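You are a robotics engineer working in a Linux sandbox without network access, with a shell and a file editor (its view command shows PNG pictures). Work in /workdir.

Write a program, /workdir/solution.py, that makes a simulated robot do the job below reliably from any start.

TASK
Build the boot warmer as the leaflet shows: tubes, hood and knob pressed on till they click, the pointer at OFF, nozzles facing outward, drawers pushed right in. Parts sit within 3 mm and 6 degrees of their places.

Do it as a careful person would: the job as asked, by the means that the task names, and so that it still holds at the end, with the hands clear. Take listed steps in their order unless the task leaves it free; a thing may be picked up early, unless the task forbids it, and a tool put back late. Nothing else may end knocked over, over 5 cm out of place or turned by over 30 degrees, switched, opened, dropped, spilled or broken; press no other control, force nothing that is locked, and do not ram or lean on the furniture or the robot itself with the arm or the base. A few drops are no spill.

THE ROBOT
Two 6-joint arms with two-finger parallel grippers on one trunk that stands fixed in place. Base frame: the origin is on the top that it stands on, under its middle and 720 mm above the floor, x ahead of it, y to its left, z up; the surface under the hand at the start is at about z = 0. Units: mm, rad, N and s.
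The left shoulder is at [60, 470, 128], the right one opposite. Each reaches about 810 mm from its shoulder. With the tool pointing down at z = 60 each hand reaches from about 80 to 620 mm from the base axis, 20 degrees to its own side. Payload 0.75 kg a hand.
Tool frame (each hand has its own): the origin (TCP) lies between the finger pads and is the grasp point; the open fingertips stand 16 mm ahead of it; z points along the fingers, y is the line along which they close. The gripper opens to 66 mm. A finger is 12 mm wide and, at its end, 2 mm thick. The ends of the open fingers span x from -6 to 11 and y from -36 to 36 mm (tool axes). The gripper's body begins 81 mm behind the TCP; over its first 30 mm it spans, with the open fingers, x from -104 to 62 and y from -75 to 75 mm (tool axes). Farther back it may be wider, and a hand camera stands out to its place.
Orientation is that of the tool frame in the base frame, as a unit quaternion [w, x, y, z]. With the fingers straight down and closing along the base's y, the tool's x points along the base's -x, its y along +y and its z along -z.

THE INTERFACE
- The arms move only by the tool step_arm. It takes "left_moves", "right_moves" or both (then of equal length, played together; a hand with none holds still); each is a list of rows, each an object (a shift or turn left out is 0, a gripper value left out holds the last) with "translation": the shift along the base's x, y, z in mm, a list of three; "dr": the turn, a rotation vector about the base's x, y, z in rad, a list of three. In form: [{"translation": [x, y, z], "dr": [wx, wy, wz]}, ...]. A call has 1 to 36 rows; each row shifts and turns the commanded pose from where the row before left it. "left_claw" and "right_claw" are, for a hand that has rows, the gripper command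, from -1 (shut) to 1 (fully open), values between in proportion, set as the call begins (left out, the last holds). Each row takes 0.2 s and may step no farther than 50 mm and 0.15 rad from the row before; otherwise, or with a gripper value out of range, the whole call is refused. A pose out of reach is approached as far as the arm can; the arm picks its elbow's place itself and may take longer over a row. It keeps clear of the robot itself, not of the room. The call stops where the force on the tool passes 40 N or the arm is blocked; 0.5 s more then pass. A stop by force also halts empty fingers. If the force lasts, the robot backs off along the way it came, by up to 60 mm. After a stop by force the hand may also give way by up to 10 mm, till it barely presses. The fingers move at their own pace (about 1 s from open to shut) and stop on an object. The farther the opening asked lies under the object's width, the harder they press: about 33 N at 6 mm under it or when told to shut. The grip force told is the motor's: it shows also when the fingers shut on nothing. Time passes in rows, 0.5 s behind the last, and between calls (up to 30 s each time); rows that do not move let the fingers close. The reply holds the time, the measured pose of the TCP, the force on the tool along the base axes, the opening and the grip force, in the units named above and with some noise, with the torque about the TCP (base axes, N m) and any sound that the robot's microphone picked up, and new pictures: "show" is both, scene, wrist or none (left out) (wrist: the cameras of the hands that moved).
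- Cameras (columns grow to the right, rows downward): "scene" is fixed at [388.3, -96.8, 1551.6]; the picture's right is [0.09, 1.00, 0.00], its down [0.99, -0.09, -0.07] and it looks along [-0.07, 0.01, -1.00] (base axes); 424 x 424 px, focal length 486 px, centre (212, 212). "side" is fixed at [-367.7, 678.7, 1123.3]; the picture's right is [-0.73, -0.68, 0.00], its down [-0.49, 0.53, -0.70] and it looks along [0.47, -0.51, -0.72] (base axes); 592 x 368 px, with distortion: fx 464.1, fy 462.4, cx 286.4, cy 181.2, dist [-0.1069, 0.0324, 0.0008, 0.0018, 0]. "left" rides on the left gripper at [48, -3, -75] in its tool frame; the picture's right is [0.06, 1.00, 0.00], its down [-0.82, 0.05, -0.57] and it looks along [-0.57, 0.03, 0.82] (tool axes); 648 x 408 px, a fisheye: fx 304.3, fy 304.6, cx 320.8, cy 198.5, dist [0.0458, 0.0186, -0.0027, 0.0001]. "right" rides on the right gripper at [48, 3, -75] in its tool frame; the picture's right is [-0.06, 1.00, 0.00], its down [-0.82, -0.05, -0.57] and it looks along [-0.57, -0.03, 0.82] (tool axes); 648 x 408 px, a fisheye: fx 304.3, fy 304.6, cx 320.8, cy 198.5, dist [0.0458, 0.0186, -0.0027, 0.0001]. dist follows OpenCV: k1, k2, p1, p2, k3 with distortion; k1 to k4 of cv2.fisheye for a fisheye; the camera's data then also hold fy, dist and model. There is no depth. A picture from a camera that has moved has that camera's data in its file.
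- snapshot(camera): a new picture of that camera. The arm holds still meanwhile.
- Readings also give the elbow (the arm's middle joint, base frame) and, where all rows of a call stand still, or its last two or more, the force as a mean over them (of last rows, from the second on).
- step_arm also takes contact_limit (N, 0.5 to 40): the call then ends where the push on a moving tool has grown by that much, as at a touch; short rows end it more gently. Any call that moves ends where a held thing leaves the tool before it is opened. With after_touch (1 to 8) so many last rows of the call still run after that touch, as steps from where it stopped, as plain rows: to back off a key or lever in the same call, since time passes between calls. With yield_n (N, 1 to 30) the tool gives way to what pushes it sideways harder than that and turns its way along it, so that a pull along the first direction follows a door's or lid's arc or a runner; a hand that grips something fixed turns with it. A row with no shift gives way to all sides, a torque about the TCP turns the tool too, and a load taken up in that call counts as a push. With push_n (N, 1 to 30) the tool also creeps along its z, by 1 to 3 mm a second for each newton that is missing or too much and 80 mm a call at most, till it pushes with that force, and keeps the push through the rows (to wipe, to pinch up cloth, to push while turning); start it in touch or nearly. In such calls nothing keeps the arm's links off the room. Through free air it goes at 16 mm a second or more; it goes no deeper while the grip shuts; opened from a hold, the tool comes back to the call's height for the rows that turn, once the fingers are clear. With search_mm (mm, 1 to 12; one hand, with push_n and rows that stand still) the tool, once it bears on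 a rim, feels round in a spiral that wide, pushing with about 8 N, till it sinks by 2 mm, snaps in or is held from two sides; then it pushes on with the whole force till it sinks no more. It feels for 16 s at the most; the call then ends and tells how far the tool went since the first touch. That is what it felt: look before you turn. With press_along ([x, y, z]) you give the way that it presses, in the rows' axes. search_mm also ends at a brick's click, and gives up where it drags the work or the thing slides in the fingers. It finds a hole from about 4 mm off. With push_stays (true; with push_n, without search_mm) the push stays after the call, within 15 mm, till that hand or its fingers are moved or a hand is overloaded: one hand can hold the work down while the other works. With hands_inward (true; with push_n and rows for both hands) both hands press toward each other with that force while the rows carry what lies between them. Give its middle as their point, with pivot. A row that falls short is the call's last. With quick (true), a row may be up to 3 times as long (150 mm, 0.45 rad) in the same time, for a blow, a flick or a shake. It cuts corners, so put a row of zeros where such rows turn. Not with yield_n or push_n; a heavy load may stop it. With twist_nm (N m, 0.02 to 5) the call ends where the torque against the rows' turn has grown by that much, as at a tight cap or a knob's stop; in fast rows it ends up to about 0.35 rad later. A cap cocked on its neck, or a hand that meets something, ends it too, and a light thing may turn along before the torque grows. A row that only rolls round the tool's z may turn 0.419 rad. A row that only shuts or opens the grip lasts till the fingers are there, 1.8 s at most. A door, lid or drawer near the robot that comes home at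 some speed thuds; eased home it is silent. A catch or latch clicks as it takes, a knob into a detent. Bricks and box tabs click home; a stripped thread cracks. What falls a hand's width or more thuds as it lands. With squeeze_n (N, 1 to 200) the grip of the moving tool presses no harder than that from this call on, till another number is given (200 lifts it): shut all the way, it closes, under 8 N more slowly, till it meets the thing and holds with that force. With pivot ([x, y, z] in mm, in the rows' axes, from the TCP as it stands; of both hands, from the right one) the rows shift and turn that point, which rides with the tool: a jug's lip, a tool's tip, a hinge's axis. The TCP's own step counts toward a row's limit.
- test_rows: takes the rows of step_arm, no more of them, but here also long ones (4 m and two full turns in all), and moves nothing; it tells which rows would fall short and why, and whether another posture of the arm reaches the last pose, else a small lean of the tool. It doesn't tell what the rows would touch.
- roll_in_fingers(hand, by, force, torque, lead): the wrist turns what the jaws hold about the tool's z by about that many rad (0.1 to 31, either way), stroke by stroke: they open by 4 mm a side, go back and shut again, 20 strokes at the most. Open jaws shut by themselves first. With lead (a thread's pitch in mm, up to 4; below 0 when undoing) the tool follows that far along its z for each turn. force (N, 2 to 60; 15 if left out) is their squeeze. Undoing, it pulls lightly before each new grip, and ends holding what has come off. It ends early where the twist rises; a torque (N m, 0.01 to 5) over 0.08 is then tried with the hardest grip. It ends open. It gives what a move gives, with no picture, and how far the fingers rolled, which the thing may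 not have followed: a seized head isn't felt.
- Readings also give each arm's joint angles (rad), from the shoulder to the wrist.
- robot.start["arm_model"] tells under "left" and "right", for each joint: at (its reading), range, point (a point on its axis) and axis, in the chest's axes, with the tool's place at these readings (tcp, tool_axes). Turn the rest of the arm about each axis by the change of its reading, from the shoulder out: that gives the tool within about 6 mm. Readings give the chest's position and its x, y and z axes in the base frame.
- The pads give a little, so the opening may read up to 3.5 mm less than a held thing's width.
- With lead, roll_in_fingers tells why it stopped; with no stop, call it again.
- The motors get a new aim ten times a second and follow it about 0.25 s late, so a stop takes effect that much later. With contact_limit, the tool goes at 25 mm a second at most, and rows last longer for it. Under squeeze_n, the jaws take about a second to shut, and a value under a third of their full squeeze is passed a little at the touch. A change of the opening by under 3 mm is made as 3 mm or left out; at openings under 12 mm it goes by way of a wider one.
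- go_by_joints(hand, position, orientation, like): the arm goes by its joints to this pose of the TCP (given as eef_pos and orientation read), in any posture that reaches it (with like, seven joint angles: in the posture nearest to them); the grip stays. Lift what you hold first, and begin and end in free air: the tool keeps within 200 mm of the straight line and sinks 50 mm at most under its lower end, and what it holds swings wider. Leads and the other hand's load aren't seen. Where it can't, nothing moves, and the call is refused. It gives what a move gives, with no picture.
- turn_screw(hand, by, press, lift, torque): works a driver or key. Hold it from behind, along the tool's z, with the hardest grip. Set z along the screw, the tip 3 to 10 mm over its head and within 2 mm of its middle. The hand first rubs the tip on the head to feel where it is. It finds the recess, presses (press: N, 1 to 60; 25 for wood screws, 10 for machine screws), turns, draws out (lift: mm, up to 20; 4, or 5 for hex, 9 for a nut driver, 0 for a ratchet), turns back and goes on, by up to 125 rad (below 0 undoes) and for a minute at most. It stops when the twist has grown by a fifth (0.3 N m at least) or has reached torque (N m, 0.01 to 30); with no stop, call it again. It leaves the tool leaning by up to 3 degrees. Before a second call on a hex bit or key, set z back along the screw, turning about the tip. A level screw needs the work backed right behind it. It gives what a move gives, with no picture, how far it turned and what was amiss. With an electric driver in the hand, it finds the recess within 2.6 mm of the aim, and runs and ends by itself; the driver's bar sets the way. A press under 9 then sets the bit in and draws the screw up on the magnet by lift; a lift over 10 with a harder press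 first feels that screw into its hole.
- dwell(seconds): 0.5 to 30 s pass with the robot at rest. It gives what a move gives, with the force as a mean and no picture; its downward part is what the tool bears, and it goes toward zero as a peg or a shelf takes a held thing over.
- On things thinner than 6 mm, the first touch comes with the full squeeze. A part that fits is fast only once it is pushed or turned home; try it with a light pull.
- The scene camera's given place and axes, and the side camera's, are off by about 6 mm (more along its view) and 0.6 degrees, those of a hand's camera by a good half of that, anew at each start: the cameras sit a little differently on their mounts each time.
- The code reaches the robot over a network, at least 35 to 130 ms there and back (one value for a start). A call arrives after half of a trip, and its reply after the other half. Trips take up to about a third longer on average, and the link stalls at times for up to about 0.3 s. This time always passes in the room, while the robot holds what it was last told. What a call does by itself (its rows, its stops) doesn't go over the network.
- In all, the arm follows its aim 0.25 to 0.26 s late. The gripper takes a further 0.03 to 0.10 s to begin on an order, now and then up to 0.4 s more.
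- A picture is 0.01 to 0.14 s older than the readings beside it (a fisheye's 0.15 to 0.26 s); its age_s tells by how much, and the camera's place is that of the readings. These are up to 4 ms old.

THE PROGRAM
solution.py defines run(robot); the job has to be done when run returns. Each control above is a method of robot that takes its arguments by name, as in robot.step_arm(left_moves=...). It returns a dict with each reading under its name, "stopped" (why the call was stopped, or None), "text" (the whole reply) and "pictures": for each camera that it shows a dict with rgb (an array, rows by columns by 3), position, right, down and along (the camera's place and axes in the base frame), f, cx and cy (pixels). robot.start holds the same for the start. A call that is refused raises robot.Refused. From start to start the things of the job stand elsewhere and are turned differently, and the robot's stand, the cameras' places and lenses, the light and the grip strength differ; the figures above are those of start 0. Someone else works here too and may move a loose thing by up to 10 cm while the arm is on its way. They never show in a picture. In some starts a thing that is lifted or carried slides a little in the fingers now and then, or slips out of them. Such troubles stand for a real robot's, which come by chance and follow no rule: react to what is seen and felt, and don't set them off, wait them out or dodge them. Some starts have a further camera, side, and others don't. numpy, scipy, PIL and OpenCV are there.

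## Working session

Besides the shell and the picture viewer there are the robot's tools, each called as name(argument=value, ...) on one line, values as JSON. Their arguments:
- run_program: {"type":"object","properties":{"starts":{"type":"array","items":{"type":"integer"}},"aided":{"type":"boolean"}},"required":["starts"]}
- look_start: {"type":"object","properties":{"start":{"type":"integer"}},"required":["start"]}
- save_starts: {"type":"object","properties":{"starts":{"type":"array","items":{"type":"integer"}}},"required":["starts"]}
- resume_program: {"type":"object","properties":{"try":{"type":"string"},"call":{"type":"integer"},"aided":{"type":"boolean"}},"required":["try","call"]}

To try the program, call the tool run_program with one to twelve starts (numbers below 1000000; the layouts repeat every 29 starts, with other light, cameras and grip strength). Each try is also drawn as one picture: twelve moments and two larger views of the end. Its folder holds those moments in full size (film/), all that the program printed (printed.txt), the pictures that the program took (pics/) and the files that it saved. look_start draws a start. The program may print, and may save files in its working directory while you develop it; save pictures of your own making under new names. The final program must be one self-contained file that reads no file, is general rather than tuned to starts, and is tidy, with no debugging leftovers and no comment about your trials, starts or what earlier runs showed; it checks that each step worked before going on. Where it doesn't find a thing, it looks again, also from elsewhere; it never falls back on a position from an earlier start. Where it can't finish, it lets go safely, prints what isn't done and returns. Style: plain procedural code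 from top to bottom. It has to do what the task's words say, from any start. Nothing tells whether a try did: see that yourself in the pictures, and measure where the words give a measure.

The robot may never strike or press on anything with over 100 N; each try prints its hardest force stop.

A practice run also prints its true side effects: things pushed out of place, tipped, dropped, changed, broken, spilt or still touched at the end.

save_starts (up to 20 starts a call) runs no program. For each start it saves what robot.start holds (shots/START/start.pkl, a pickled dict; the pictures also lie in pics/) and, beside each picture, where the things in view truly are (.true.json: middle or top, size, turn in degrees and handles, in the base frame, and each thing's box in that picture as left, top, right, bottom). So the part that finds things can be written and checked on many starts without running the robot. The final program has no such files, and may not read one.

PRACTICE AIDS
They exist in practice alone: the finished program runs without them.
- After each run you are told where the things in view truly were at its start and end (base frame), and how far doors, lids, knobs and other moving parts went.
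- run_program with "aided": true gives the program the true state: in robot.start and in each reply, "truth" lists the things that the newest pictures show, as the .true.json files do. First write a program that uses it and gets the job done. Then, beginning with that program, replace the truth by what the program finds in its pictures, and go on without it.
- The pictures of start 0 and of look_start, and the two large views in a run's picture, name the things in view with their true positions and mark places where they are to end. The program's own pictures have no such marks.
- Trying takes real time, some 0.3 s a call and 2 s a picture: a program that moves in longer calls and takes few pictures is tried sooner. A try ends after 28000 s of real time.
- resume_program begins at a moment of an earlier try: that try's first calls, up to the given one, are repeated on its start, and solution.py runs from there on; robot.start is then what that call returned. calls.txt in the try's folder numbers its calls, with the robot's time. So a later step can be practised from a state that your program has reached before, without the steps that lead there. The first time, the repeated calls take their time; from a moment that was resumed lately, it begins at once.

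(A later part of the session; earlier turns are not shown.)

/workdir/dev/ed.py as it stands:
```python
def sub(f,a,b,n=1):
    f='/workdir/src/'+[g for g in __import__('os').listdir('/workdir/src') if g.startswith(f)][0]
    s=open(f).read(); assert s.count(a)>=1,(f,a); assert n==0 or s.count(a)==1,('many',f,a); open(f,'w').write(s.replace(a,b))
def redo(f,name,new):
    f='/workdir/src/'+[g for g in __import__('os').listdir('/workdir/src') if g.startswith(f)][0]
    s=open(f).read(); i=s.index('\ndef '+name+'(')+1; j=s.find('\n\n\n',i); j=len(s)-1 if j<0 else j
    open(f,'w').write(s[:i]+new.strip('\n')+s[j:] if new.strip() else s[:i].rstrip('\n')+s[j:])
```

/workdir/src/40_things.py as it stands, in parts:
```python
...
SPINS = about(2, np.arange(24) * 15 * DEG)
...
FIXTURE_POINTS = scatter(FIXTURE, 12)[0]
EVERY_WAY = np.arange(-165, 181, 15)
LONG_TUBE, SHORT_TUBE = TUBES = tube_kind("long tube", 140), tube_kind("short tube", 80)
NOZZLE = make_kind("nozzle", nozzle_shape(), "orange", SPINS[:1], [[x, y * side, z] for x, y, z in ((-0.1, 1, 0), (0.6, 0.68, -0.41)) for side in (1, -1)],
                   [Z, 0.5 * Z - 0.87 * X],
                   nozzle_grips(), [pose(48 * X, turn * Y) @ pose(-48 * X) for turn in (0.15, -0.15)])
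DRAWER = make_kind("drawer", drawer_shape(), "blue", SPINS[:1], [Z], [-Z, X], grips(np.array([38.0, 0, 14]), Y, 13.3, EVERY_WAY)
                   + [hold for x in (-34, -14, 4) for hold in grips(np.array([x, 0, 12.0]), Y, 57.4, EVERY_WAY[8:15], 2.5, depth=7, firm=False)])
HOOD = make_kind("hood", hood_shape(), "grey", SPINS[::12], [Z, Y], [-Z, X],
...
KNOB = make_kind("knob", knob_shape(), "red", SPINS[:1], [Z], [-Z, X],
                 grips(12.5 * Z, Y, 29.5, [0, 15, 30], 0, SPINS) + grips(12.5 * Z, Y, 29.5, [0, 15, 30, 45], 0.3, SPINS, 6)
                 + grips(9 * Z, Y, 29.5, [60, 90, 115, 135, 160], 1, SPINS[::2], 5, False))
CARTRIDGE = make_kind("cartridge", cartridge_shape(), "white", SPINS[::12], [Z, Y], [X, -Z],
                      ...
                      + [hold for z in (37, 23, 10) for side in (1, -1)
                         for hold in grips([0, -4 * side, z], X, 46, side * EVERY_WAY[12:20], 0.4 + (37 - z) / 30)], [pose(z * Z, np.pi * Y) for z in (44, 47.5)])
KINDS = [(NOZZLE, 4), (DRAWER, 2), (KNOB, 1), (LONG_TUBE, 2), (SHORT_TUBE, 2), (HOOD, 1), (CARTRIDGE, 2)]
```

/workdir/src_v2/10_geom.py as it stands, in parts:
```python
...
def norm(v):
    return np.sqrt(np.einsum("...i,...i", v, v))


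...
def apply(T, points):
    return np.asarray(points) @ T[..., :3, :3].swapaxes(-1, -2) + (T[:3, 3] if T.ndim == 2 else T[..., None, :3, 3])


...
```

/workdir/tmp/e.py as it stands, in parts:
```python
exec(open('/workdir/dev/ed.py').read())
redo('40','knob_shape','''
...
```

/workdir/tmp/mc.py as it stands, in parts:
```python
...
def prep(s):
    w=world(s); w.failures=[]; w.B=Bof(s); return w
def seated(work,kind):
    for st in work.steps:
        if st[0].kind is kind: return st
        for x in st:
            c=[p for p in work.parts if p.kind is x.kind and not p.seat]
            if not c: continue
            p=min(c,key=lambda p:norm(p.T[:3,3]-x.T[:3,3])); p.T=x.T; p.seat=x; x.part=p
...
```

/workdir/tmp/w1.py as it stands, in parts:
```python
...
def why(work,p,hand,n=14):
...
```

```bash
cd /workdir && export OMP_NUM_THREADS=1 OPENBLAS_NUM_THREADS=1; cat > tmp/e1.py <<'E'
exec(open('/workdir/dev/ed.py').read())
sub('40','EVERY_WAY = np.arange(-165, 181, 15)','EVERY_WAY = np.r_[np.arange(-165, 181, 15), np.outer([1, -1], [38, 52, 128, 142]).ravel()]')
sub('40','57.4, EVERY_WAY[8:15], 2.5','57.4, [*range(-45, 46, 15), -142, -128, 128, 142, 180], 2.5')
sub('40','side * EVERY_WAY[12:20]','side * np.r_[15:121:15, 38, 52]')
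sub('40','[0, 15, 30, 45], 0.3, SPINS, 6)','[0, 15, 30, 38, 45], 0.3, SPINS, 6)')
sub('40','[60, 90, 115, 135, 160]','[52, 90, 128, 142, 170]')
E
python3 tmp/e1.py; ls tmp/parts*.pkl | tr '\n' ' '; (MODE=lay timeout 570 python3 tmp/mc.py $(seq 0 2 28) > tmp/o1.txt 2>&1 & MODE=lay timeout 570 python3 tmp/mc.py $(seq 1 2 28) > tmp/o2.txt 2>&1; wait); cat tmp/o1.txt tmp/o2.txt | sort -n | sed 's/ END//g'
```

```text
tmp/parts0.pkl tmp/parts1.pkl tmp/parts10.pkl tmp/parts11.pkl tmp/parts12.pkl tmp/parts13.pkl tmp/parts14.pkl tmp/parts15.pkl tmp/parts16.pkl tmp/parts17.pkl tmp/parts18.pkl tmp/parts19.pkl tmp/parts2.pkl tmp/parts20.pkl tmp/parts21.pkl tmp/parts22.pkl tmp/parts23.pkl tmp/parts24.pkl tmp/parts25.pkl tmp/parts26.pkl tmp/parts3.pkl tmp/parts4.pkl tmp/parts5.pkl tmp/parts6.pkl tmp/parts7.pkl tmp/parts8.pkl tmp/parts9.pkl 0 20s Dr:0.2/15 Dl:0.2/15 Cl:0.8/15 Cr>f:5.5/90 Cr:1.6/52 Hl:0.5/38 Kr:0.4/0 Lr:0.5/15 Nl>h:2.5/7 Ll:1.1/55 Sl:0.6/45 Sr:1.1/75 Nl:0.0/15 Nr:0.0/15 Nr:2.3/60 Nl>h:5.2/60 Nl:0.6/30
1 22s Dl:0.2/15 Nr>f:7.3/90 Dr:0.3/15 Cl:0.7/15 Cr:1.1/38 Hl:0.2/15 Kr:1.7/30 Ll:0.5/15 Lr:1.0/65 Sl:0.7/55 Sr:1.1/55 Nr:0.0/15 Nl:0.0/15 Nl:2.6/75 Nr>h:7.8/90 Nl:2.4/45
2 18s Dr:0.1/15 Cl>f:3.0/0 Dl:0.2/15 Cr:0.6/15 Cl:2.6/30 Hl:0.5/30 Kr:0.5/0 Lr:1.5/75 Nl>h:2.5/7 Ll:1.8/75 Sl:0.5/45 Sr:0.8/55 Nl:0.0/15 Nr:0.0/15 Nr:1.4/66 Nl>f:14.2/133 Nr:3.2/93
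3 15s Dl:0.2/15 Dr>f:6.8/0 Nr>h:3.0/47 Dr:0.6/30 Cr:0.7/15 Cl:1.1/38 Hl:0.5/30 Kr:0.6/0 Ll:0.5/15 Lr:1.3/65 Sr:0.2/15 Sl:1.4/75 Nr:0.0/15 Nl:0.0/15 Nl:1.7/24 Nr:5.2/75
4 28s Dl:0.2/15 Dr:0.6/30 Cr:0.8/15 Cl>f:7.9/105 Cl:1.7/52 Hl:0.2/0 Kr:1.0/0 Ll:0.5/15 Lr:2.3/90 Sr:0.2/15 Sl:1.4/75 Nl:1.5/30 Nl:1.9/82 Nr>h:4.3/60 Nr:0.8/51 Nr>f:11.1/120 Nl:3.3/90
5 19s Dl:0.6/30 Dr>f:6.6/0 Nr>f:7.7/75 Dr:0.2/15 Cl:0.8/15 Cr:3.4/15 Hl:0.5/38 Kr:0.5/0 Ll:0.5/15 Lr:2.3/75 Sr:1.1/75 Sl:1.4/75 Nl:0.0/15 Nr:0.0/15 Nl:1.6/22 Nr>h:4.3/75 Nr:0.6/30
6 23s Dl:0.7/15 Nr>h:4.2/60 Dr:0.2/15 Cl:0.6/15 Cr:1.1/38 Hl:0.2/15 Kr:0.5/15 Ll:1.0/65 Lr:1.5/65 Sl:0.6/45 Sr:1.1/65 Nr:0.7/51 Nr:3.3/75 Nl>h:8.3/95 Nr:0.7/0 Nl>h:13.3/95 Nr>h:3.2/26 Nr:0.6/30
7 23s Dl:1.0/15 Cr>f:2.8/0 Dr:0.2/15 Cr:0.6/15 Cl:1.1/38 Hl:0.4/30 Lr>h:3.3/55 Kr:0.3/0 Lr:0.5/15 Ll:1.6/65 Sl:0.8/55 Nr:0.0/15 Nl:0.4/7 Nl:3.6/60 Nr>f:10.2/90 Nr:3.0/79
8 8s Dr:0.1/15 Dl:0.3/15 Cr:0.6/15 Cl:1.7/52 Hl:0.5/30 Kr:0.4/0 Ll:0.8/55 Lr:1.1/65 Sl:0.7/45 Sr:0.9/65 Nl:0.0/15 Nr:0.4/7 Nr:2.6/75 Nl:6.8/90
9 14s Dl:0.1/15 Dr:0.2/15 Cr:0.6/15 Cl:1.1/38 Hl:0.4/38 Kr:0.9/0 Ll:0.5/15 Lr:1.4/65 Sl:0.7/55 Sr:1.7/55 Nl:0.0/15 Nr:0.0/15 Nr:2.4/75 Nl>f:11.0/105 Nl:3.1/81
10 10s Dr:0.2/15 Cl>f:2.8/0 Dl:0.5/15 Cr:0.6/15 Cr:0.7/15 Hl:1.4/45 Kr:0.6/15 Lr:1.4/75 Ll:2.1/75 Sl:1.0/55 Sr:1.1/75 Nl:0.0/15 Nr:1.1/8 Nr:1.9/58 Nl>h:7.9/90 Nr:0.6/30
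11 16s Dr:0.2/15 Dl:0.5/30 Cr:0.4/0 Cl:2.6/52 Hl>f:2.3/30 Hr:0.1/0 Kr:0.6/15 Lr:0.5/15 Ll:0.8/45 Sl:0.2/15 Sr:1.1/45 Nr:2.2/90 Nl:2.3/75 Nr:2.7/75 Nl:6.4/95
12 19s Dr:0.2/15 Nl>h:5.1/57 Dl:0.3/15 Cr:0.6/15 Cl:2.2/30 Hl:0.5/38 Kr>f:3.2/38 Kr:0.4/0 Ll:1.0/55 Nr>h:2.4/21 Lr:1.4/75 Sr:1.1/75 Sl:1.3/75 Nr:0.0/15 Nr:0.5/36 Nl:2.9/26 Nl>h:10.9/90 Nr:2.4/45
13 37s Dr>f:2.4/15 Dl:0.2/15 Cr>f:2.8/0 Dr:1.1/15 Cr:0.6/15 Cl:1.1/38 Hl:0.4/38 Kr:0.4/0 Ll:1.0/65 Lr:1.1/55 Sr:1.0/65 Sl:1.1/45 Nl:0.0/15 Nl:3.7/60 Nr>f:10.8/105 Nr:2.6/79 Nr>f:13.2/105 Nr:3.2/93
14 28s Dl:0.9/15 Nr>f:7.2/90 Dr:0.2/15 Cl:0.6/15 Cr:1.6/38 Hl:0.3/15 Kr:0.5/15 Ll:0.5/15 Lr:1.4/65 Sr:0.6/45 Sl:0.6/45 Nr:0.0/15 Nl:1.3/66 Nr>h:4.3/60 Nl:0.3/0 Nl>f:9.4/105 Nl:3.2/90
15 29s Dl:1.2/15 Dr>f:8.3/0 Nr>f:7.1/90(8s) Dr:0.2/15 Cl:0.6/15 Cr:2.0/38 Hl:0.1/15 Kr:0.5/15 Lr:1.2/65 Ll:1.3/55 Sl:0.7/55 Sr:1.3/75 Nl:0.0/15 Nr:2.1/75 Nl:3.2/60 Nr>h:8.4/86 Nl:0.6/30
16 14s Dl:0.2/15 Dr:0.2/15 Cr:0.7/15 Hl:0.4/38 Kr:0.6/15 Lr:0.5/15 Ll:0.8/55 Sl:0.6/45 Sr:1.2/75 Nl:0.0/15 Nr:2.0/60 Nr:2.1/75 Nl>f:14.3/134 Nr:2.7/75
17 24s Dl:1.1/15 Nr>f:7.1/75 Dr:0.2/15 Cl:0.9/30 Cr:1.8/45 Hl:1.5/15 Kr:0.6/15 Lr:0.5/15 Ll:0.5/15 Sl:0.8/55 Sr:1.2/75 Nl:0.0/15 Nr:1.9/55 Nr:2.3/75 Nl>h:4.9/60 Nl:0.5/36
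18 23s Dr:0.1/15 Dl:0.8/15 Cr:0.4/0 Cl:2.6/52 Hl>f:2.3/30 Hr:0.1/0 Kr:0.5/0 Ll:0.8/45 Lr:1.0/65 Sr:1.1/65 Sl:1.7/75 Nl:0.1/15 Nl:1.7/51 Nr:4.4/75 Nr>h:9.0/81 Nl:3.0/79
19 17s Dr:0.1/15 Dl:0.2/15 Cr:0.6/15 Cl:1.3/30 Hl>f:5.0/38 Hr:0.1/15 Kr:0.5/15 Lr:0.5/15 Ll:0.5/15 Sr:1.0/65 Sl:1.3/75 Nr:0.0/15 Nl:2.1/60 Nl:2.7/75 Nr>f:9.6/105 Nr:3.0/79
20 20s Dl:1.3/15 Cr>f:2.8/0 Nr>h:5.6/67 Dr:0.2/15 Cr:0.6/15 Cl:1.4/30 Hl:0.5/30 Kr:0.5/0 Lr:1.4/75 Ll:1.6/75 Sl:0.7/45 Sr:1.1/75 Nr:0.0/15 Nl:0.0/15 Nl:3.7/67 Nr:6.7/95
21 25s Dr>f:2.8/0 Dl:0.2/15 Dl>f:8.5/0 Nr>f:7.1/90 Dr:0.3/15 Cl:0.5/0 Cr:0.9/30 Hl:0.1/0 Kr>f:3.4/38 Kr:0.5/15 Ll:0.8/55 Lr:1.4/75 Sl:0.7/45 Nl:0.0/15 Nr:0.1/15 Nl:0.4/15 Nr:2.3/60
22 20s Dr:0.2/15 Cl>f:3.0/0 Dl:0.3/15 Cr:0.6/15 Cl:1.1/38 Hl:0.4/38 Kr:0.3/0 Lr:0.5/15 Ll:3.9/90 Sr:1.0/65 Nl>h:2.5/7 Sl:2.9/90 Nl:0.0/15 Nr:0.0/15 Nr:3.7/75 !!NOWAY N [array([173, 154,  21])]
23 15s Dl:0.4/15 Dr:1.8/15 Cr:0.6/15 Cl:2.0/38 Hl:0.4/38 Kr:0.4/0 Ll:1.0/45 Lr:4.4/78 Sl:0.9/45 Sr:1.5/90 Nl:0.0/15 Nr:0.0/15 Nr:2.8/60 Nl>h:9.0/80 Nl:0.7/30
24 18s Dr:0.2/15 Dl:0.3/15 Cr:0.6/15 Cl:1.1/38 Hl:0.5/38 Kr:2.8/45 Lr:1.5/75 Sl:0.7/45 Sl:0.6/45 Nl:0.0/15 Nr:2.9/81 Nr:4.2/75 Nl>f:12.0/105 Nr:2.7/90
25 18s Dl:0.8/15 Dr>f:3.3/0 Dr:0.2/15 Cl:0.6/15 Cr:2.3/30 Hl:0.1/15 Kr:0.5/15 Lr:1.7/75 Ll:2.0/75 Sl:0.2/15 Sr:1.1/75 Nr:0.0/15 Nl:2.8/60 Nl:3.3/90 Nr>f:10.0/105 Nl:3.4/81
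26 16s Dl:0.2/15 Dr:0.2/15 Cr:0.6/15 Cl:1.9/52 Hl:0.5/30 Kr:0.3/0 Ll:0.5/15 Lr:1.8/75 Sr:0.6/45 Sl:3.4/75 Nl:0.0/15 Nr:0.0/15 Nr:0.6/15 Nl>h:4.8/67 Nl:0.6/30
```

```bash
cd /workdir && export OMP_NUM_THREADS=1 OPENBLAS_NUM_THREADS=1; cat > tmp/w3.py <<'E'
exec(open('/workdir/tmp/mc.py').read()); exec('def why'+open('/workdir/tmp/w1.py').read().split('def why')[1])
work=prep(22); p=min([p for p in work.parts if p.kind is NOZZLE],key=lambda p:norm(apply(p.T,NOZZLE.middle)-[173,154,21])); seated(work,NOZZLE)
print(p.T.round(2)); why(work,p,'left',14); why(work,p,'right',6)
E
python3 tmp/w3.py | cut -c1-210; ls runs | grep start22; python3 - <<'E'
import cv2,glob,numpy as np
F=sorted(glob.glob('/workdir/runs/01*_start22/pics/*_left.png'))[1:17]
a=[cv2.resize(cv2.imread(f),None,fx=.6,fy=.6) for f in F]; a+=[a[0]*0]*(-len(a)%4)
cv2.imwrite('/workdir/tmp/a.png',np.vstack([np.hstack(a[i:i+4]) for i in range(0,len(a),4)]))
E
```

```text
[[  0.67  -0.73  -0.11 165.04]
 [ -0.37  -0.21  -0.9  179.89]
 [  0.64   0.65  -0.41  20.86]
 [  0.     0.     0.     1.  ]]
nozzle [173.12 154.37  21.79] up [ 0.64  0.65 -0.41]
blockers []
   829 [27.  4. 41.] lean 111 tz[ 0.3 -0.  -1. ] ty[0.7 0.7 0.2] strain 0.0 fs/fr/bs/br/guard/fix/loose [  9.6   5.5  -2.8  19.7 385.9  -2.8  -5.1] q[-0.7  0.8  1.1  0.2  1.1 -0.1] cost inf
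   481 [ 2.  4. 10.] lean 105 tz[ 0.3  0.1 -1. ] ty[ 0.9 -0.2  0.2] strain 0.0 fs/fr/bs/br/guard/fix/loose [ -3.1   9.8  13.9  25.8 349.6  -3.1  15.1] q[-0.7  0.7  1.2  0.3  1.2  0.9] cost inf
   480 [2. 4. 9.] lean 105 tz[ 0.3  0.1 -1. ] ty[-0.9  0.2 -0.2] strain 0.0 fs/fr/bs/br/guard/fix/loose [ -3.1   9.8   4.7  27.1 356.8  -3.1  15.2] q[-0.7  0.7  1.2  0.3  1.1 -2.2] cost inf
   479 [ 2.  4. 11.] lean 90 tz[ 0.3  0.4 -0.9] ty[ 0.9 -0.2  0.2] strain 0.5 fs/fr/bs/br/guard/fix/loose [ -3.5   9.5   0.2  25.  362.7  -3.5 -21.7] q[-0.8  0.9  0.9  0.5  1.4  0.8] cost inf
   40 [ 0.  0. 11.] lean 90 tz[ 0.3  0.4 -0.9] ty[ 0.9 -0.2  0.2] strain 0.4 fs/fr/bs/br/guard/fix/loose [ -4.    6.1   0.5  21.6 362.5  -4.  -22.5] q[-0.8  0.9  0.9  0.5  1.4  0.8] cost inf
   41 [-0. -0. 10.] lean 105 tz[ 0.3  0.1 -1. ] ty[-0.9  0.2 -0.2] strain 0.0 fs/fr/bs/br/guard/fix/loose [ -4.5   6.4   5.2  23.6 356.8  -4.5  15.7] q[-0.7  0.7  1.2  0.3  1.1 -2.2] cost inf
   42 [ 0.  0. 11.] lean 105 tz[ 0.3  0.1 -1. ] ty[ 0.9 -0.2  0.2] strain 0.0 fs/fr/bs/br/guard/fix/loose [ -4.6   6.4  13.3  22.3 349.6  -4.6  15.9] q[-0.7  0.7  1.2  0.3  1.1  0.9] cost inf
   486 [1. 4. 9.] lean 105 tz[ 0.5  0.1 -0.9] ty[-0.8  0.3 -0.4] strain 0.0 fs/fr/bs/br/guard/fix/loose [ -5.2  14.4   6.7  54.  319.9  -5.2  -1.9] q[-0.8  0.6  1.5  0.5  0.8 -2.4] cost inf
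   340 [25. -0. 43.] lean 111 tz[ 0.3 -0.  -1. ] ty[0.7 0.7 0.2] strain 0.0 fs/fr/bs/br/guard/fix/loose [  5.3   1.9  -5.2  16.1 386.1  -5.2  -4.1] q[-0.7  0.8  1.1  0.2  1.1 -0.1] cost inf
   46 [-0. -0. 10.] lean 105 tz[ 0.5  0.1 -0.9] ty[-0.8  0.3 -0.4] strain 0.0 fs/fr/bs/br/guard/fix/loose [ -5.9  10.3   6.3  49.9 320.7  -5.9  -0.1] q[-0.8  0.6  1.5  0.5  0.8 -2.4] cost inf
   733 [14.  4. 35.] lean 103 tz[ 0.2  0.2 -1. ] ty[0.8 0.5 0.3] strain 0.3 fs/fr/bs/br/guard/fix/loose [  0.1   7.5  -9.2  17.5 390.6  -9.2  -6. ] q[-0.8  0.9  0.9  0.3  1.3  0.1] cost inf
   487 [ 1.  4. 10.] lean 105 tz[ 0.5  0.1 -0.9] ty[ 0.8 -0.3  0.4] strain 0.0 fs/fr/bs/br/guard/fix/loose [ -4.8  14.4 -12.6  51.5 313.3 -12.6  -6.3] q[-0.8  0.6  1.5  0.5  0.8  0.8] cost inf
   47 [ 0.  0. 11.] lean 105 tz[ 0.5  0.1 -0.9] ty[ 0.8 -0.3  0.4] strain 0.0 fs/fr/bs/br/guard/fix/loose [ -5.5  10.3 -13.3  47.5 314.1 -13.3  -6.5] q[-0.8  0.6  1.5  0.5  0.8  0.8] cost inf
   492 [0. 4. 9.] lean 105 tz[ 0.7 -0.  -0.7] ty[-0.7  0.4 -0.6] strain 0.4 fs/fr/bs/br/guard/fix/loose [ -8.1  20.  -13.2  74.7 288.6 -13.2  -1.6] q[-0.8  0.5  1.7  1.   0.6 -2.8] cost inf
nozzle [173.12 154.37  21.79] up [ 0.64  0.65 -0.41]
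blockers []
   837 [27.  4. 44.] lean 80 tz[ 0.3  0.5 -0.8] ty[0.3 0.7 0.6] strain inf fs/fr/bs/br/guard/fix/loose [  2.4  11.9   2.   -8.3 460.4  -8.1 -33.1] q[0.9 1.3 0.2 0.1 1.  1.3] cost inf
   849 [26.  3. 45.] lean 55 tz[ 0.4  0.8 -0.5] ty[-0.1  0.5  0.9] strain 1.8 fs/fr/bs/br/guard/fix/loose [ -8.1   2.6 -27.  -21.5 439.  -27.  -39.8] q[ 0.8  1.   1.   1.3  0.3 -0.2] cost inf
   355 [25. -0. 43.] lean 55 tz[ 0.4  0.8 -0.5] ty[-0.1  0.5  0.9] strain 1.9 fs/fr/bs/br/guard/fix/loose [-10.2  -0.  -27.1 -24.1 442.9 -27.1 -39.7] q[ 0.8  1.   1.   1.3  0.3 -0.1] cost inf
   836 [26.  4. 43.] lean 80 tz[ 0.3  0.5 -0.8] ty[-0.3 -0.7 -0.6] strain inf fs/fr/bs/br/guard/fix/loose [  1.9  11.7  -9.2  15.8 463.4  -9.9 -28.3] q[ 0.9  1.3  0.2  0.1  1.  -1.8] cost inf
   834 [27.  4. 44.] lean 76 tz[ 0.1  0.6 -0.8] ty[-0.3 -0.7 -0.6] strain inf fs/fr/bs/br/guard/fix/loose [  1.6  11.3   9.3 -10.5 473.7  -1.9 -38.8] q[ 0.8  1.3  0.2  0.4  1.1 -2. ] cost inf
   345 [25. -0. 43.] lean 80 tz[ 0.3  0.5 -0.8] ty[0.3 0.7 0.6] strain inf fs/fr/bs/br/guard/fix/loose [ -1.1   8.6   2.2 -11.7 463.   -6.6 -33.3] q[0.9 1.3 0.2 0.1 1.  1.3] cost inf
013_start22
```

View /workdir/tmp/a.png

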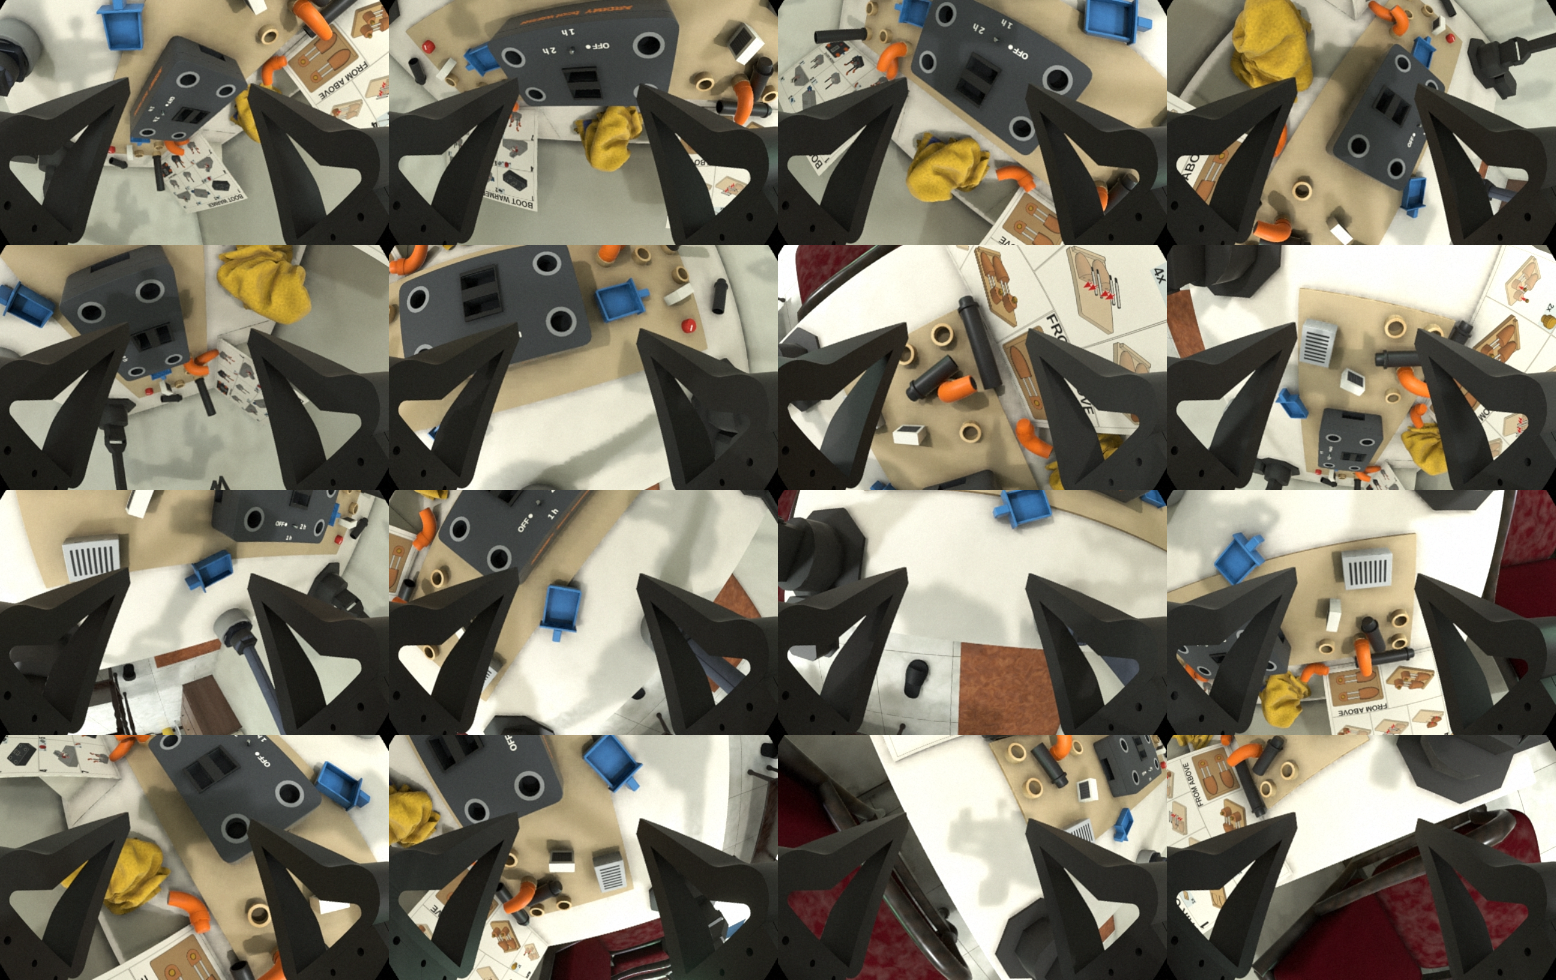

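```bash
cd /workdir && export OMP_NUM_THREADS=1 OPENBLAS_NUM_THREADS=1; grep -n "\.grips\|\.widths\|\.costs\|\.firm" src/*.py | cut -c1-220; sed -n '/^def grips/,/^def tube_kind/p' src/40_things.py
```

```text
src/40_things.py:124:                  firm=np.array([hold.firm for hold in holds]),
src/60_calibrate.py:111:    doubt = 9 * invert(found.firmness + 1e-6 * np.eye(6)) + np.diag(np.square([0.002] * 3 + [0.5] * 3))
src/70_plan.py:25:    tools, blockers = place.T @ part.kind.alike[:, None] @ part.kind.grips, in_the_way(part, place, cloud)
src/70_plan.py:26:    able = (tools[..., 2, 2] < 0.2) & wanted & (part.kind.firm if place.seat else True)
src/70_plan.py:79:        total = part.kind.costs + leg[0].cost.min(0) + leg[1].cost.min(0)
src/70_plan.py:98:        check_stance(work, spot, turn, grip, part.kind.widths[grip], clouds[part], pinned)
src/70_plan.py:141:    options = [(0, part, [[stance(work, arm, part, place, cloud, work.parts, part.kind.firm) for place in places]]) for arm in work.arms.values()]
src/70_plan.py:202:    hand = np.vstack([hand_points(60)[::8], BODY_POINTS[::3], apply(invert(best.part.kind.grips[best.grip]), best.part.kind.few)])
src/80_handle.py:84:        tool = found.T @ part.kind.grips[leg.grip]
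src/80_handle.py:96:    part.width, part.pinched = part.kind.widths[leg.grip], apply(part.kind.grips[leg.grip], PINCH)
def grips(point, across, width, leans, cost=0.0, turns=SPINS[:1], depth=9, firm=True):
    """Tool poses that pinch a point of a part depth behind the fingertips, from above it or leaning by so many degrees.

    A grip that is not firm will do to move the part, but not to fit it.
    """
    found = []
    for turn in turns:
        for lean in leans:
            for side in (1, -1):
                T = turn @ frame(point, rot(across * lean * DEG) @ -Z, side * across) @ pose([-3, 0, depth - 15])
                found.append(Record(T=T, width=width, firm=firm, cost=cost + (angle(T[:3, 2], -Z) / (90 * DEG)) ** 2))
    return found


def blindness(model, few, hold):
    """The cost of a grip in which the hand's camera cannot well tell where the part's foot is."""
    view = Record(colour=np.zeros((408, 648)), lens=HAND_LENS, camera=HAND_CAMERA, covers=finger_covers(np.eye(4), hold.width))
    T, eye = invert(hold.T), HAND_CAMERA[:3, 3]
    line = outline(model, T, view, 8)
    rims = line.outer != line.inner
    points, pixels = apply(T, line.points[rims]), line.pixels[rims]
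    planes = unit(np.cross(rays(HAND_LENS, pixels), rays(HAND_LENS, pixels + line.tangent[rims]))) @ HAND_CAMERA[:3, :3].T
    slopes, far = np.hstack([np.cross(points - PINCH, planes), planes]), norm(points - eye)
    weights = 0.27 * np.minimum(far / 80, 1) / (0.09 + (far / HAND_LENS["f"]) ** 2)
    doubt = invert(slopes.T * weights @ slopes + np.diag(1 / np.square([0.08, 0.1, 0.08, 3, 1, 3])))
    lever = np.hstack([np.cross(np.eye(3), T[:3, 3] - PINCH).T, np.eye(3)])
    x, _, z = T[:3, 3] - eye
    return (1.2 * ramp(np.sqrt(np.trace(lever @ doubt @ lever.T)), 0.8, 2.2) + 2 * ramp(np.arctan2(x, z), -0.12, 0.05)
            + 4 * ramp(norm(apply(T, few) - eye).min(), 50, 25))


def make_kind(name, model, paint, alike, stands, lies, holds, slips=()):
    """Describes a kind of part.

    alike lists the turns that leave it the same, and slips the moves that leave it nearly so. stands are the directions
    that point up when it is put down safely, lies those that can point up otherwise, and holds the ways to grip it.
    """
    (points, faces), few = scatter(model, 3), scatter(model, 7)[0]
    corners, tree = model.quads.reshape(-1, 3), cKDTree(scatter(model, 1.5)[0])
    holds = [hold for hold in holds if all(
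        tree.query(apply(hold.T, group), distance_upper_bound=room)[0].min() > room
        for group, room in ((hand_points(hold.width + 5.5), 1.6), (BODY_POINTS, 12)))]
    return Record(name=name, model=model, paint=paint, alike=alike, slips=slips, stands=unit(np.array(stands)),
                  rests=unit(np.array([*stands, *lies])), points=points, normals=model.normals[faces], few=few,
                  hull=corners[ConvexHull(corners).vertices], middle=(corners.min(0) + corners.max(0)) / 2,
                  grips=np.array([hold.T for hold in holds]), widths=np.array([hold.width for hold in holds]),
                  firm=np.array([hold.firm for hold in holds]),
                  costs=np.array([hold.cost + blindness(model, few, hold) for hold in holds]))


def tube_kind(name, length):
```

```bash
cd /workdir && wc -l src/*.py && cat dev/build.sh dev/ed.py && cat src/70_plan.py
```

```text
   138 src/10_geom.py
    90 src/20_mesh.py
   183 src/30_vision.py
    39 src/35_hand.py
   182 src/40_things.py
   275 src/50_motion.py
   179 src/60_calibrate.py
   329 src/65_find.py
   208 src/70_plan.py
   337 src/80_handle.py
    88 src/90_main.py
  2048 total
cd /workdir; cat src/*.py dev/logged.py "$@" > solution.py; python3 -m py_compile solution.py
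def sub(f,a,b,n=1):
    f='/workdir/src/'+[g for g in __import__('os').listdir('/workdir/src') if g.startswith(f)][0]
    s=open(f).read(); assert s.count(a)>=1,(f,a); assert n==0 or s.count(a)==1,('many',f,a); open(f,'w').write(s.replace(a,b))
def redo(f,name,new):
    f='/workdir/src/'+[g for g in __import__('os').listdir('/workdir/src') if g.startswith(f)][0]
    s=open(f).read(); i=s.index('\ndef '+name+'(')+1; j=s.find('\n\n\n',i); j=len(s)-1 if j<0 else j
    open(f,'w').write(s[:i]+new.strip('\n')+s[j:] if new.strip() else s[:i].rstrip('\n')+s[j:])


# ---------------------------------------------------------------- planning

LIFT, HOVER, CLEARING = 45 * Z, 22, 3.5


def berth(T, out, leaving=False, seat=None, holder=False):
    """A pose that a part leaves or reaches by the shift out: where it lies, a seat on the base, a holder or a flat place."""
    return Record(T=T, out=out, way=out + HOVER * unit(out) * (not leaving), leaving=leaving, seat=seat, holder=holder)


def in_the_way(part, place, cloud):
    """The loose parts that lie on a part as it leaves a berth, or too near its way as it arrives."""
    points = apply(place.T, part.kind.few) + np.multiply.outer([0, 0.15, 0.3, 0.5, 0.75, 1], place.way)[:, None]
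    distances, numbers = nearest(cloud, points, 7)
    if place.leaving:
        numbers *= ((points - cloud.tree.data[numbers]) * cloud.normals[numbers]).sum(-1) < -0.8 * np.maximum(distances, 3.5)
    owners = cloud.owners[numbers[numbers > 0]]
    return {other for other in set(owners) if not other.seat and (owners == other).sum() > 3 * place.leaving}


def stance(work, arm, part, place, cloud, pinned, wanted):
    """The ways of an arm to hold a part at a berth; their costs are too low until check_stance has seen them."""
    tools, blockers = place.T @ part.kind.alike[:, None] @ part.kind.grips, in_the_way(part, place, cloud)
    able = (tools[..., 2, 2] < 0.2) & wanted & (part.kind.firm if place.seat else True)
    corners = apply(tools[able], BODY_CORNERS).astype(np.float32)
    clear = np.minimum(support_gap(work, corners), room_gap(work, corners)).min(1, initial=99) > 8
    able[able] = clear
    some, qs, plain = tools[able], np.zeros((5, *able.shape, 6)), np.full(able.shape, np.inf)
    reached = solve(arm, np.array([some, some @ pose(-30 * Z), some @ pose(-60 * Z), pose(place.way / 2) @ some, pose(place.way) @ some]))
    cost = strain(reached).max(0) + 0.3 * (1 + some[:, 2, 2]) + CLEARING * len(blockers)
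    cost[np.abs(reached - reached[0]).max((0, 2)) > 0.8] = np.inf
    if not blockers.isdisjoint(pinned):
        cost += 3 * CLEARING if place.leaving else np.inf
    for hand, middle, tool in work.failures:
        if hand == arm.hand and norm(middle - apply(place.T, part.kind.middle)) < 25:
            cost += 2.5 * ramp(norm((some - tool)[:, :3, :3].reshape(-1, 9)), 1.0, 0.3)
    qs[:, able], plain[able] = reached, cost
    cost = plain.copy()
    cost[able] += CLEARING * nearest(cloud, corners[clear], 5)[1].any(1) * (not blockers)
    return Record(arm=arm, place=place, tools=tools, qs=qs, plain=plain, cost=cost, blockers=blockers - set(pinned), checked={})


def check_stance(work, spot, turn, grip, width, cloud, pinned):
    """Finds how tight one way of holding is, which parts stand in its way, and the fingers' best opening for it."""
    def tightness(qs, opening):
        fixed, loose, owners = gaps(work, spot.arm, qs, opening, cloud)
        cost, blockers = 1.8 * ramp(fixed.min(), 7, -1) ** 3 if fixed.min() > 0 else np.inf, set(spot.blockers)
        cost += 2 * ramp(leaflet_gap(apply(spot.tools[turn, grip], hand_points(opening))).min(), 3, -14)
        for other in set(owners[loose < 9]) - blockers:
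            room = np.where(owners == other, loose, 100)
            price = 1.5 * ramp(room.min(), 9, 1) ** 3 + 0.2 * (room < 2).sum(1).max()
            if room[:, len(FINGER_POINTS):].min() < 0 or (other.seat and room.min() < 1.3) or price > 8:
                price = np.inf
            if price > CLEARING and not other.seat and other not in pinned:
                price = CLEARING
                blockers.add(other)
            cost += price
        return Record(cost=cost, blockers=blockers, opening=opening)

    qs = spot.qs[:, turn, grip]
    found = carrying = tightness(qs[[0, 3, 4]], width)
    if carrying.cost < np.inf:
        found = tightness(qs[:3], min(width + 22, 66))
        for more, price in ((14, 0.3), (9, 0.9)):
            if found.cost > price and width + more < 65:
                narrow = tightness(qs[:3], width + more)
                narrow.cost += price
                found = min(found, narrow, key=lambda found: found.cost)
        found.blockers |= carrying.blockers
    spot.cost[turn, grip] = spot.plain[turn, grip] + max(carrying.cost, found.cost)
    spot.checked[turn, grip] = found


def cheapest(work, options, clouds, pinned, limit):
    """The first leg of the cheapest option under the limit; an option is a price, a part and a pair of stances for each leg."""
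    def best_grip(part, leg):
        total = part.kind.costs + leg[0].cost.min(0) + leg[1].cost.min(0)
        return total.argmin(), total.min()

    bounds = np.zeros(len(options))
    while options and bounds.min() < limit:
        chosen = bounds.argmin()
        price, part, legs = options[chosen]
        picks = [best_grip(part, leg) for leg in legs]
        total = price + sum(cost for _, cost in picks)
        if total > bounds[chosen]:
            bounds[chosen] = total
            continue
        ways = [(spot, spot.cost[:, grip].argmin(), grip) for leg, (grip, _) in zip(legs, picks) for spot in leg]
        unchecked = [way for way in ways if way[1:] not in way[0].checked]
        if not unchecked:
            start, end = (Record(place=spot.place, turn=part.kind.alike[turn], tool=spot.tools[turn, grip], **vars(spot.checked[turn, grip]))
                          for spot, turn, grip in ways[:2])
            return Record(cost=total, part=part, arm=ways[0][0].arm, grip=ways[0][2], start=start, end=end)
        spot, turn, grip = unchecked[0]
        check_stance(work, spot, turn, grip, part.kind.widths[grip], clouds[part], pinned)
    return None


def holder_berths(work, kind):
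    """Poses in which a part can stand in a free holder; a nozzle can also stand in a built tube."""
    places = np.vstack([TUBE_HOLDERS, NOZZLE_HOLDERS]) if kind is NOZZLE else TUBE_HOLDERS if kind in TUBES else []
    mouths = [work.board @ pose([*at, HOLDER_TOP]) for at in places]
    if kind is NOZZLE and all(seat.part for seat in work.seats if seat.kind in TUBES):
        mouths += [work.base @ seat.T for seat in work.seats if seat.kind is NOZZLE]
    return [berth(mouth @ turn, SPIGOT * Z, holder=True) for mouth in mouths for turn in (SPINS[::2] if kind is NOZZLE else SPINS[:1])
            if all(norm(part.T[:3, 3] - mouth[:3, 3]) > 8 for part in work.parts)]


def flat_berths(work, part, cloud, keep_free):
    """Poses in which a part can rest, turned any way, at a few roomy places on the board or the table."""
    reach = np.ptp(part.kind.hull, axis=0).max() / 2 + 3
    spots = grid(np.arange(-260, 101, 12), np.arange(-520, 521, 12), [25.0])
    fixture = apply(work.board, FIXTURE_POINTS[FIXTURE_POINTS[:, 2] > 15])
    room = cKDTree(np.vstack([fixture, cloud.tree.data[::5], keep_free])[:, :2]).query(spots[:, :2])[0]
    room = np.minimum(room, room_gap(work, spots) - 20) - reach
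    over_edge = (np.abs(apply(invert(work.board), spots)[:, :2]) - [145, 420]).max(1)
    found, ups = [], part.kind.stands if part.T[2, 2] > -0.7 else part.kind.rests
    for arm in work.arms.values():
        score = np.minimum(room, 45) - 0.15 * np.abs(norm(spots[:, :2] - arm.stand[:2, 3]) - 350) - 0.03 * norm(spots - part.T[:3, 3])
        score[(room < 6) | (np.abs(over_edge) < reach)] = -np.inf
        for _ in range(2):
            best = score.argmax()
            if score[best] > -np.inf:
                at = pose([*spots[best, :2], BOARD_TOP * (over_edge[best] < 0)])
                found += [berth(at @ turn @ resting(part.kind, up), 0.1 * Z) for up in ups for turn in SPINS[::2]]
            score[norm(spots - spots[best]) < 120] = -np.inf
    return found


def seat_berth(work, seat):
    return berth(work.base @ seat.T, work.base[:3, :3] @ seat.out, seat=seat)


def regrip(work, seat):
    """The leg that grips a part where it sits on its seat, to set it right."""
    part, goal, cloud = seat.part, seat_berth(work, seat), part_cloud(work, [seat.part])
    places = [berth(T, 0.1 * Z, leaving=True) for T in (part.T, goal.T)]
    options = [(0, part, [[stance(work, arm, part, place, cloud, work.parts, part.kind.firm) for place in places]]) for arm in work.arms.values()]
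    leg = cheapest(work, options, {part: cloud}, work.parts, 30)
    if not leg:
        raise NoWay("there is no way to grip it on its seat")
    leg.end.place, leg.end.turn = goal, max(part.kind.alike, key=lambda turn: np.trace(invert(goal.T @ turn)[:3, :3] @ (part.T @ leg.start.turn)[:3, :3]))
    return leg


def way_out(work, arm):
    """The end of a leg that takes the held part, as it lies in the fingers, to a holder or a flat place; or None."""
    part, cloud = arm.held, part_cloud(work, [arm.held])
    held = Record(kind=Record(**{**vars(part.kind), "grips": invert(part.in_hand)[None], "widths": [part.width], "costs": np.zeros(1)}))
    places = holder_berths(work, part.kind) + flat_berths(work, part, cloud, np.zeros((1, 3)))
    spots = [stance(work, arm, held, place, cloud, work.parts, True) for place in places if norm(place.T[:2, 3] - arm.stand[:2, 3]) < 720]
    leg = cheapest(work, [(1 - spot.place.T[2, 2], held, [(spot, spot)]) for spot in spots], {held: cloud}, work.parts, 30)
    return leg and leg.end


def choose(work, parts, seats, pinned=(), needed=()):
    """The next leg on the cheapest way of one of the parts to one of the seats.

    If other parts stand in that way, it is the leg that clears one of them away; pinned parts have to stay.
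    A part that is being cleared away goes to a holder or a flat place, away from the needed points.
    """
    def stances(part, places, partners=None):
        made = []
        for arm in work.arms.values():
            wanted = np.any([spot.cost.min(0) < np.inf for spot in partners if spot.arm is arm], 0) if partners else True
            made += [stance(work, arm, part, place, clouds[part], pinned, wanted) for place in places
                     if np.any(wanted) and norm(place.T[:2, 3] - arm.stand[:2, 3]) < 720]
        return [spot for spot in made if spot.cost.min() < np.inf]

    def legs(starts, ends):
        return [(a, b) for a in starts for b in ends if a.arm is b.arm]

    lanes = [apply(work.base @ pose(share * seat.out) @ seat.T, DRAWER.few) for seat in work.seats for share in (0.5, 1.3, 2)
             if seat.kind is DRAWER and not seat.part and parts[0].kind is not DRAWER]
    keep_free = cKDTree(np.vstack([np.zeros(3), *needed, *lanes]))
    clouds = {part: part_cloud(work, [part]) for part in parts}
    starts = {part: stances(part, [berth(part.T, LIFT, leaving=True)]) for part in parts}
    goals = [seat_berth(work, seat) for seat in seats]
    ends = {part: stances(part, [goal for goal in goals if goal.seat.kind is part.kind]) for part in parts}
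    options = [(leg[1].place.seat.price, part, [leg]) for part in parts for leg in legs(starts[part], ends[part]) if not needed]
    best = cheapest(work, options, clouds, pinned, 30)
    for price, flat in ((2.0, False), (4.0 if parts[0].kind in (NOZZLE, *TUBES) else 2.0, True)):
        if best and best.cost < price + 1.2:
            break
        options = []
        for part in [part for part in parts if starts[part]]:
            for place in flat_berths(work, part, clouds[part], keep_free.data) if flat else holder_berths(work, part.kind):
                if keep_free.query(apply(place.T, part.kind.few))[0].min() > 12:
                    stops = stances(part, [place], starts[part] + ends[part])
                    for first in legs(starts[part], stops):
                        options.append((price + 9 + work.dice.random() - place.T[2, 2], part, [first]))
                        options += [(price + last[1].place.seat.price, part, [first, last]) for last in legs(stops, ends[part])]
        best = cheapest(work, options, clouds, pinned, best.cost if best else 30) or best
    if not best:
        raise NoWay(f"there is no way to move the {parts[0].kind.name}")
    blockers = best.start.blockers | best.end.blockers
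    if not blockers:
        return best
    hand = np.vstack([hand_points(60)[::8], BODY_POINTS[::3], apply(invert(best.part.kind.grips[best.grip]), best.part.kind.few)])
    swept = [apply(pose(share * end.place.way) @ end.tool, hand) for end in (best.start, best.end) for share in (0, 1)]
    highest = max(blockers, key=lambda other: apply(other.T, other.kind.middle)[2])
    try:
        return choose(work, [highest], [seat for seat in work.seats if not seat.part], [*pinned, best.part], [*needed, *swept])
    except NoWay:
        return choose(work, parts, seats, [*pinned, highest], needed)
```

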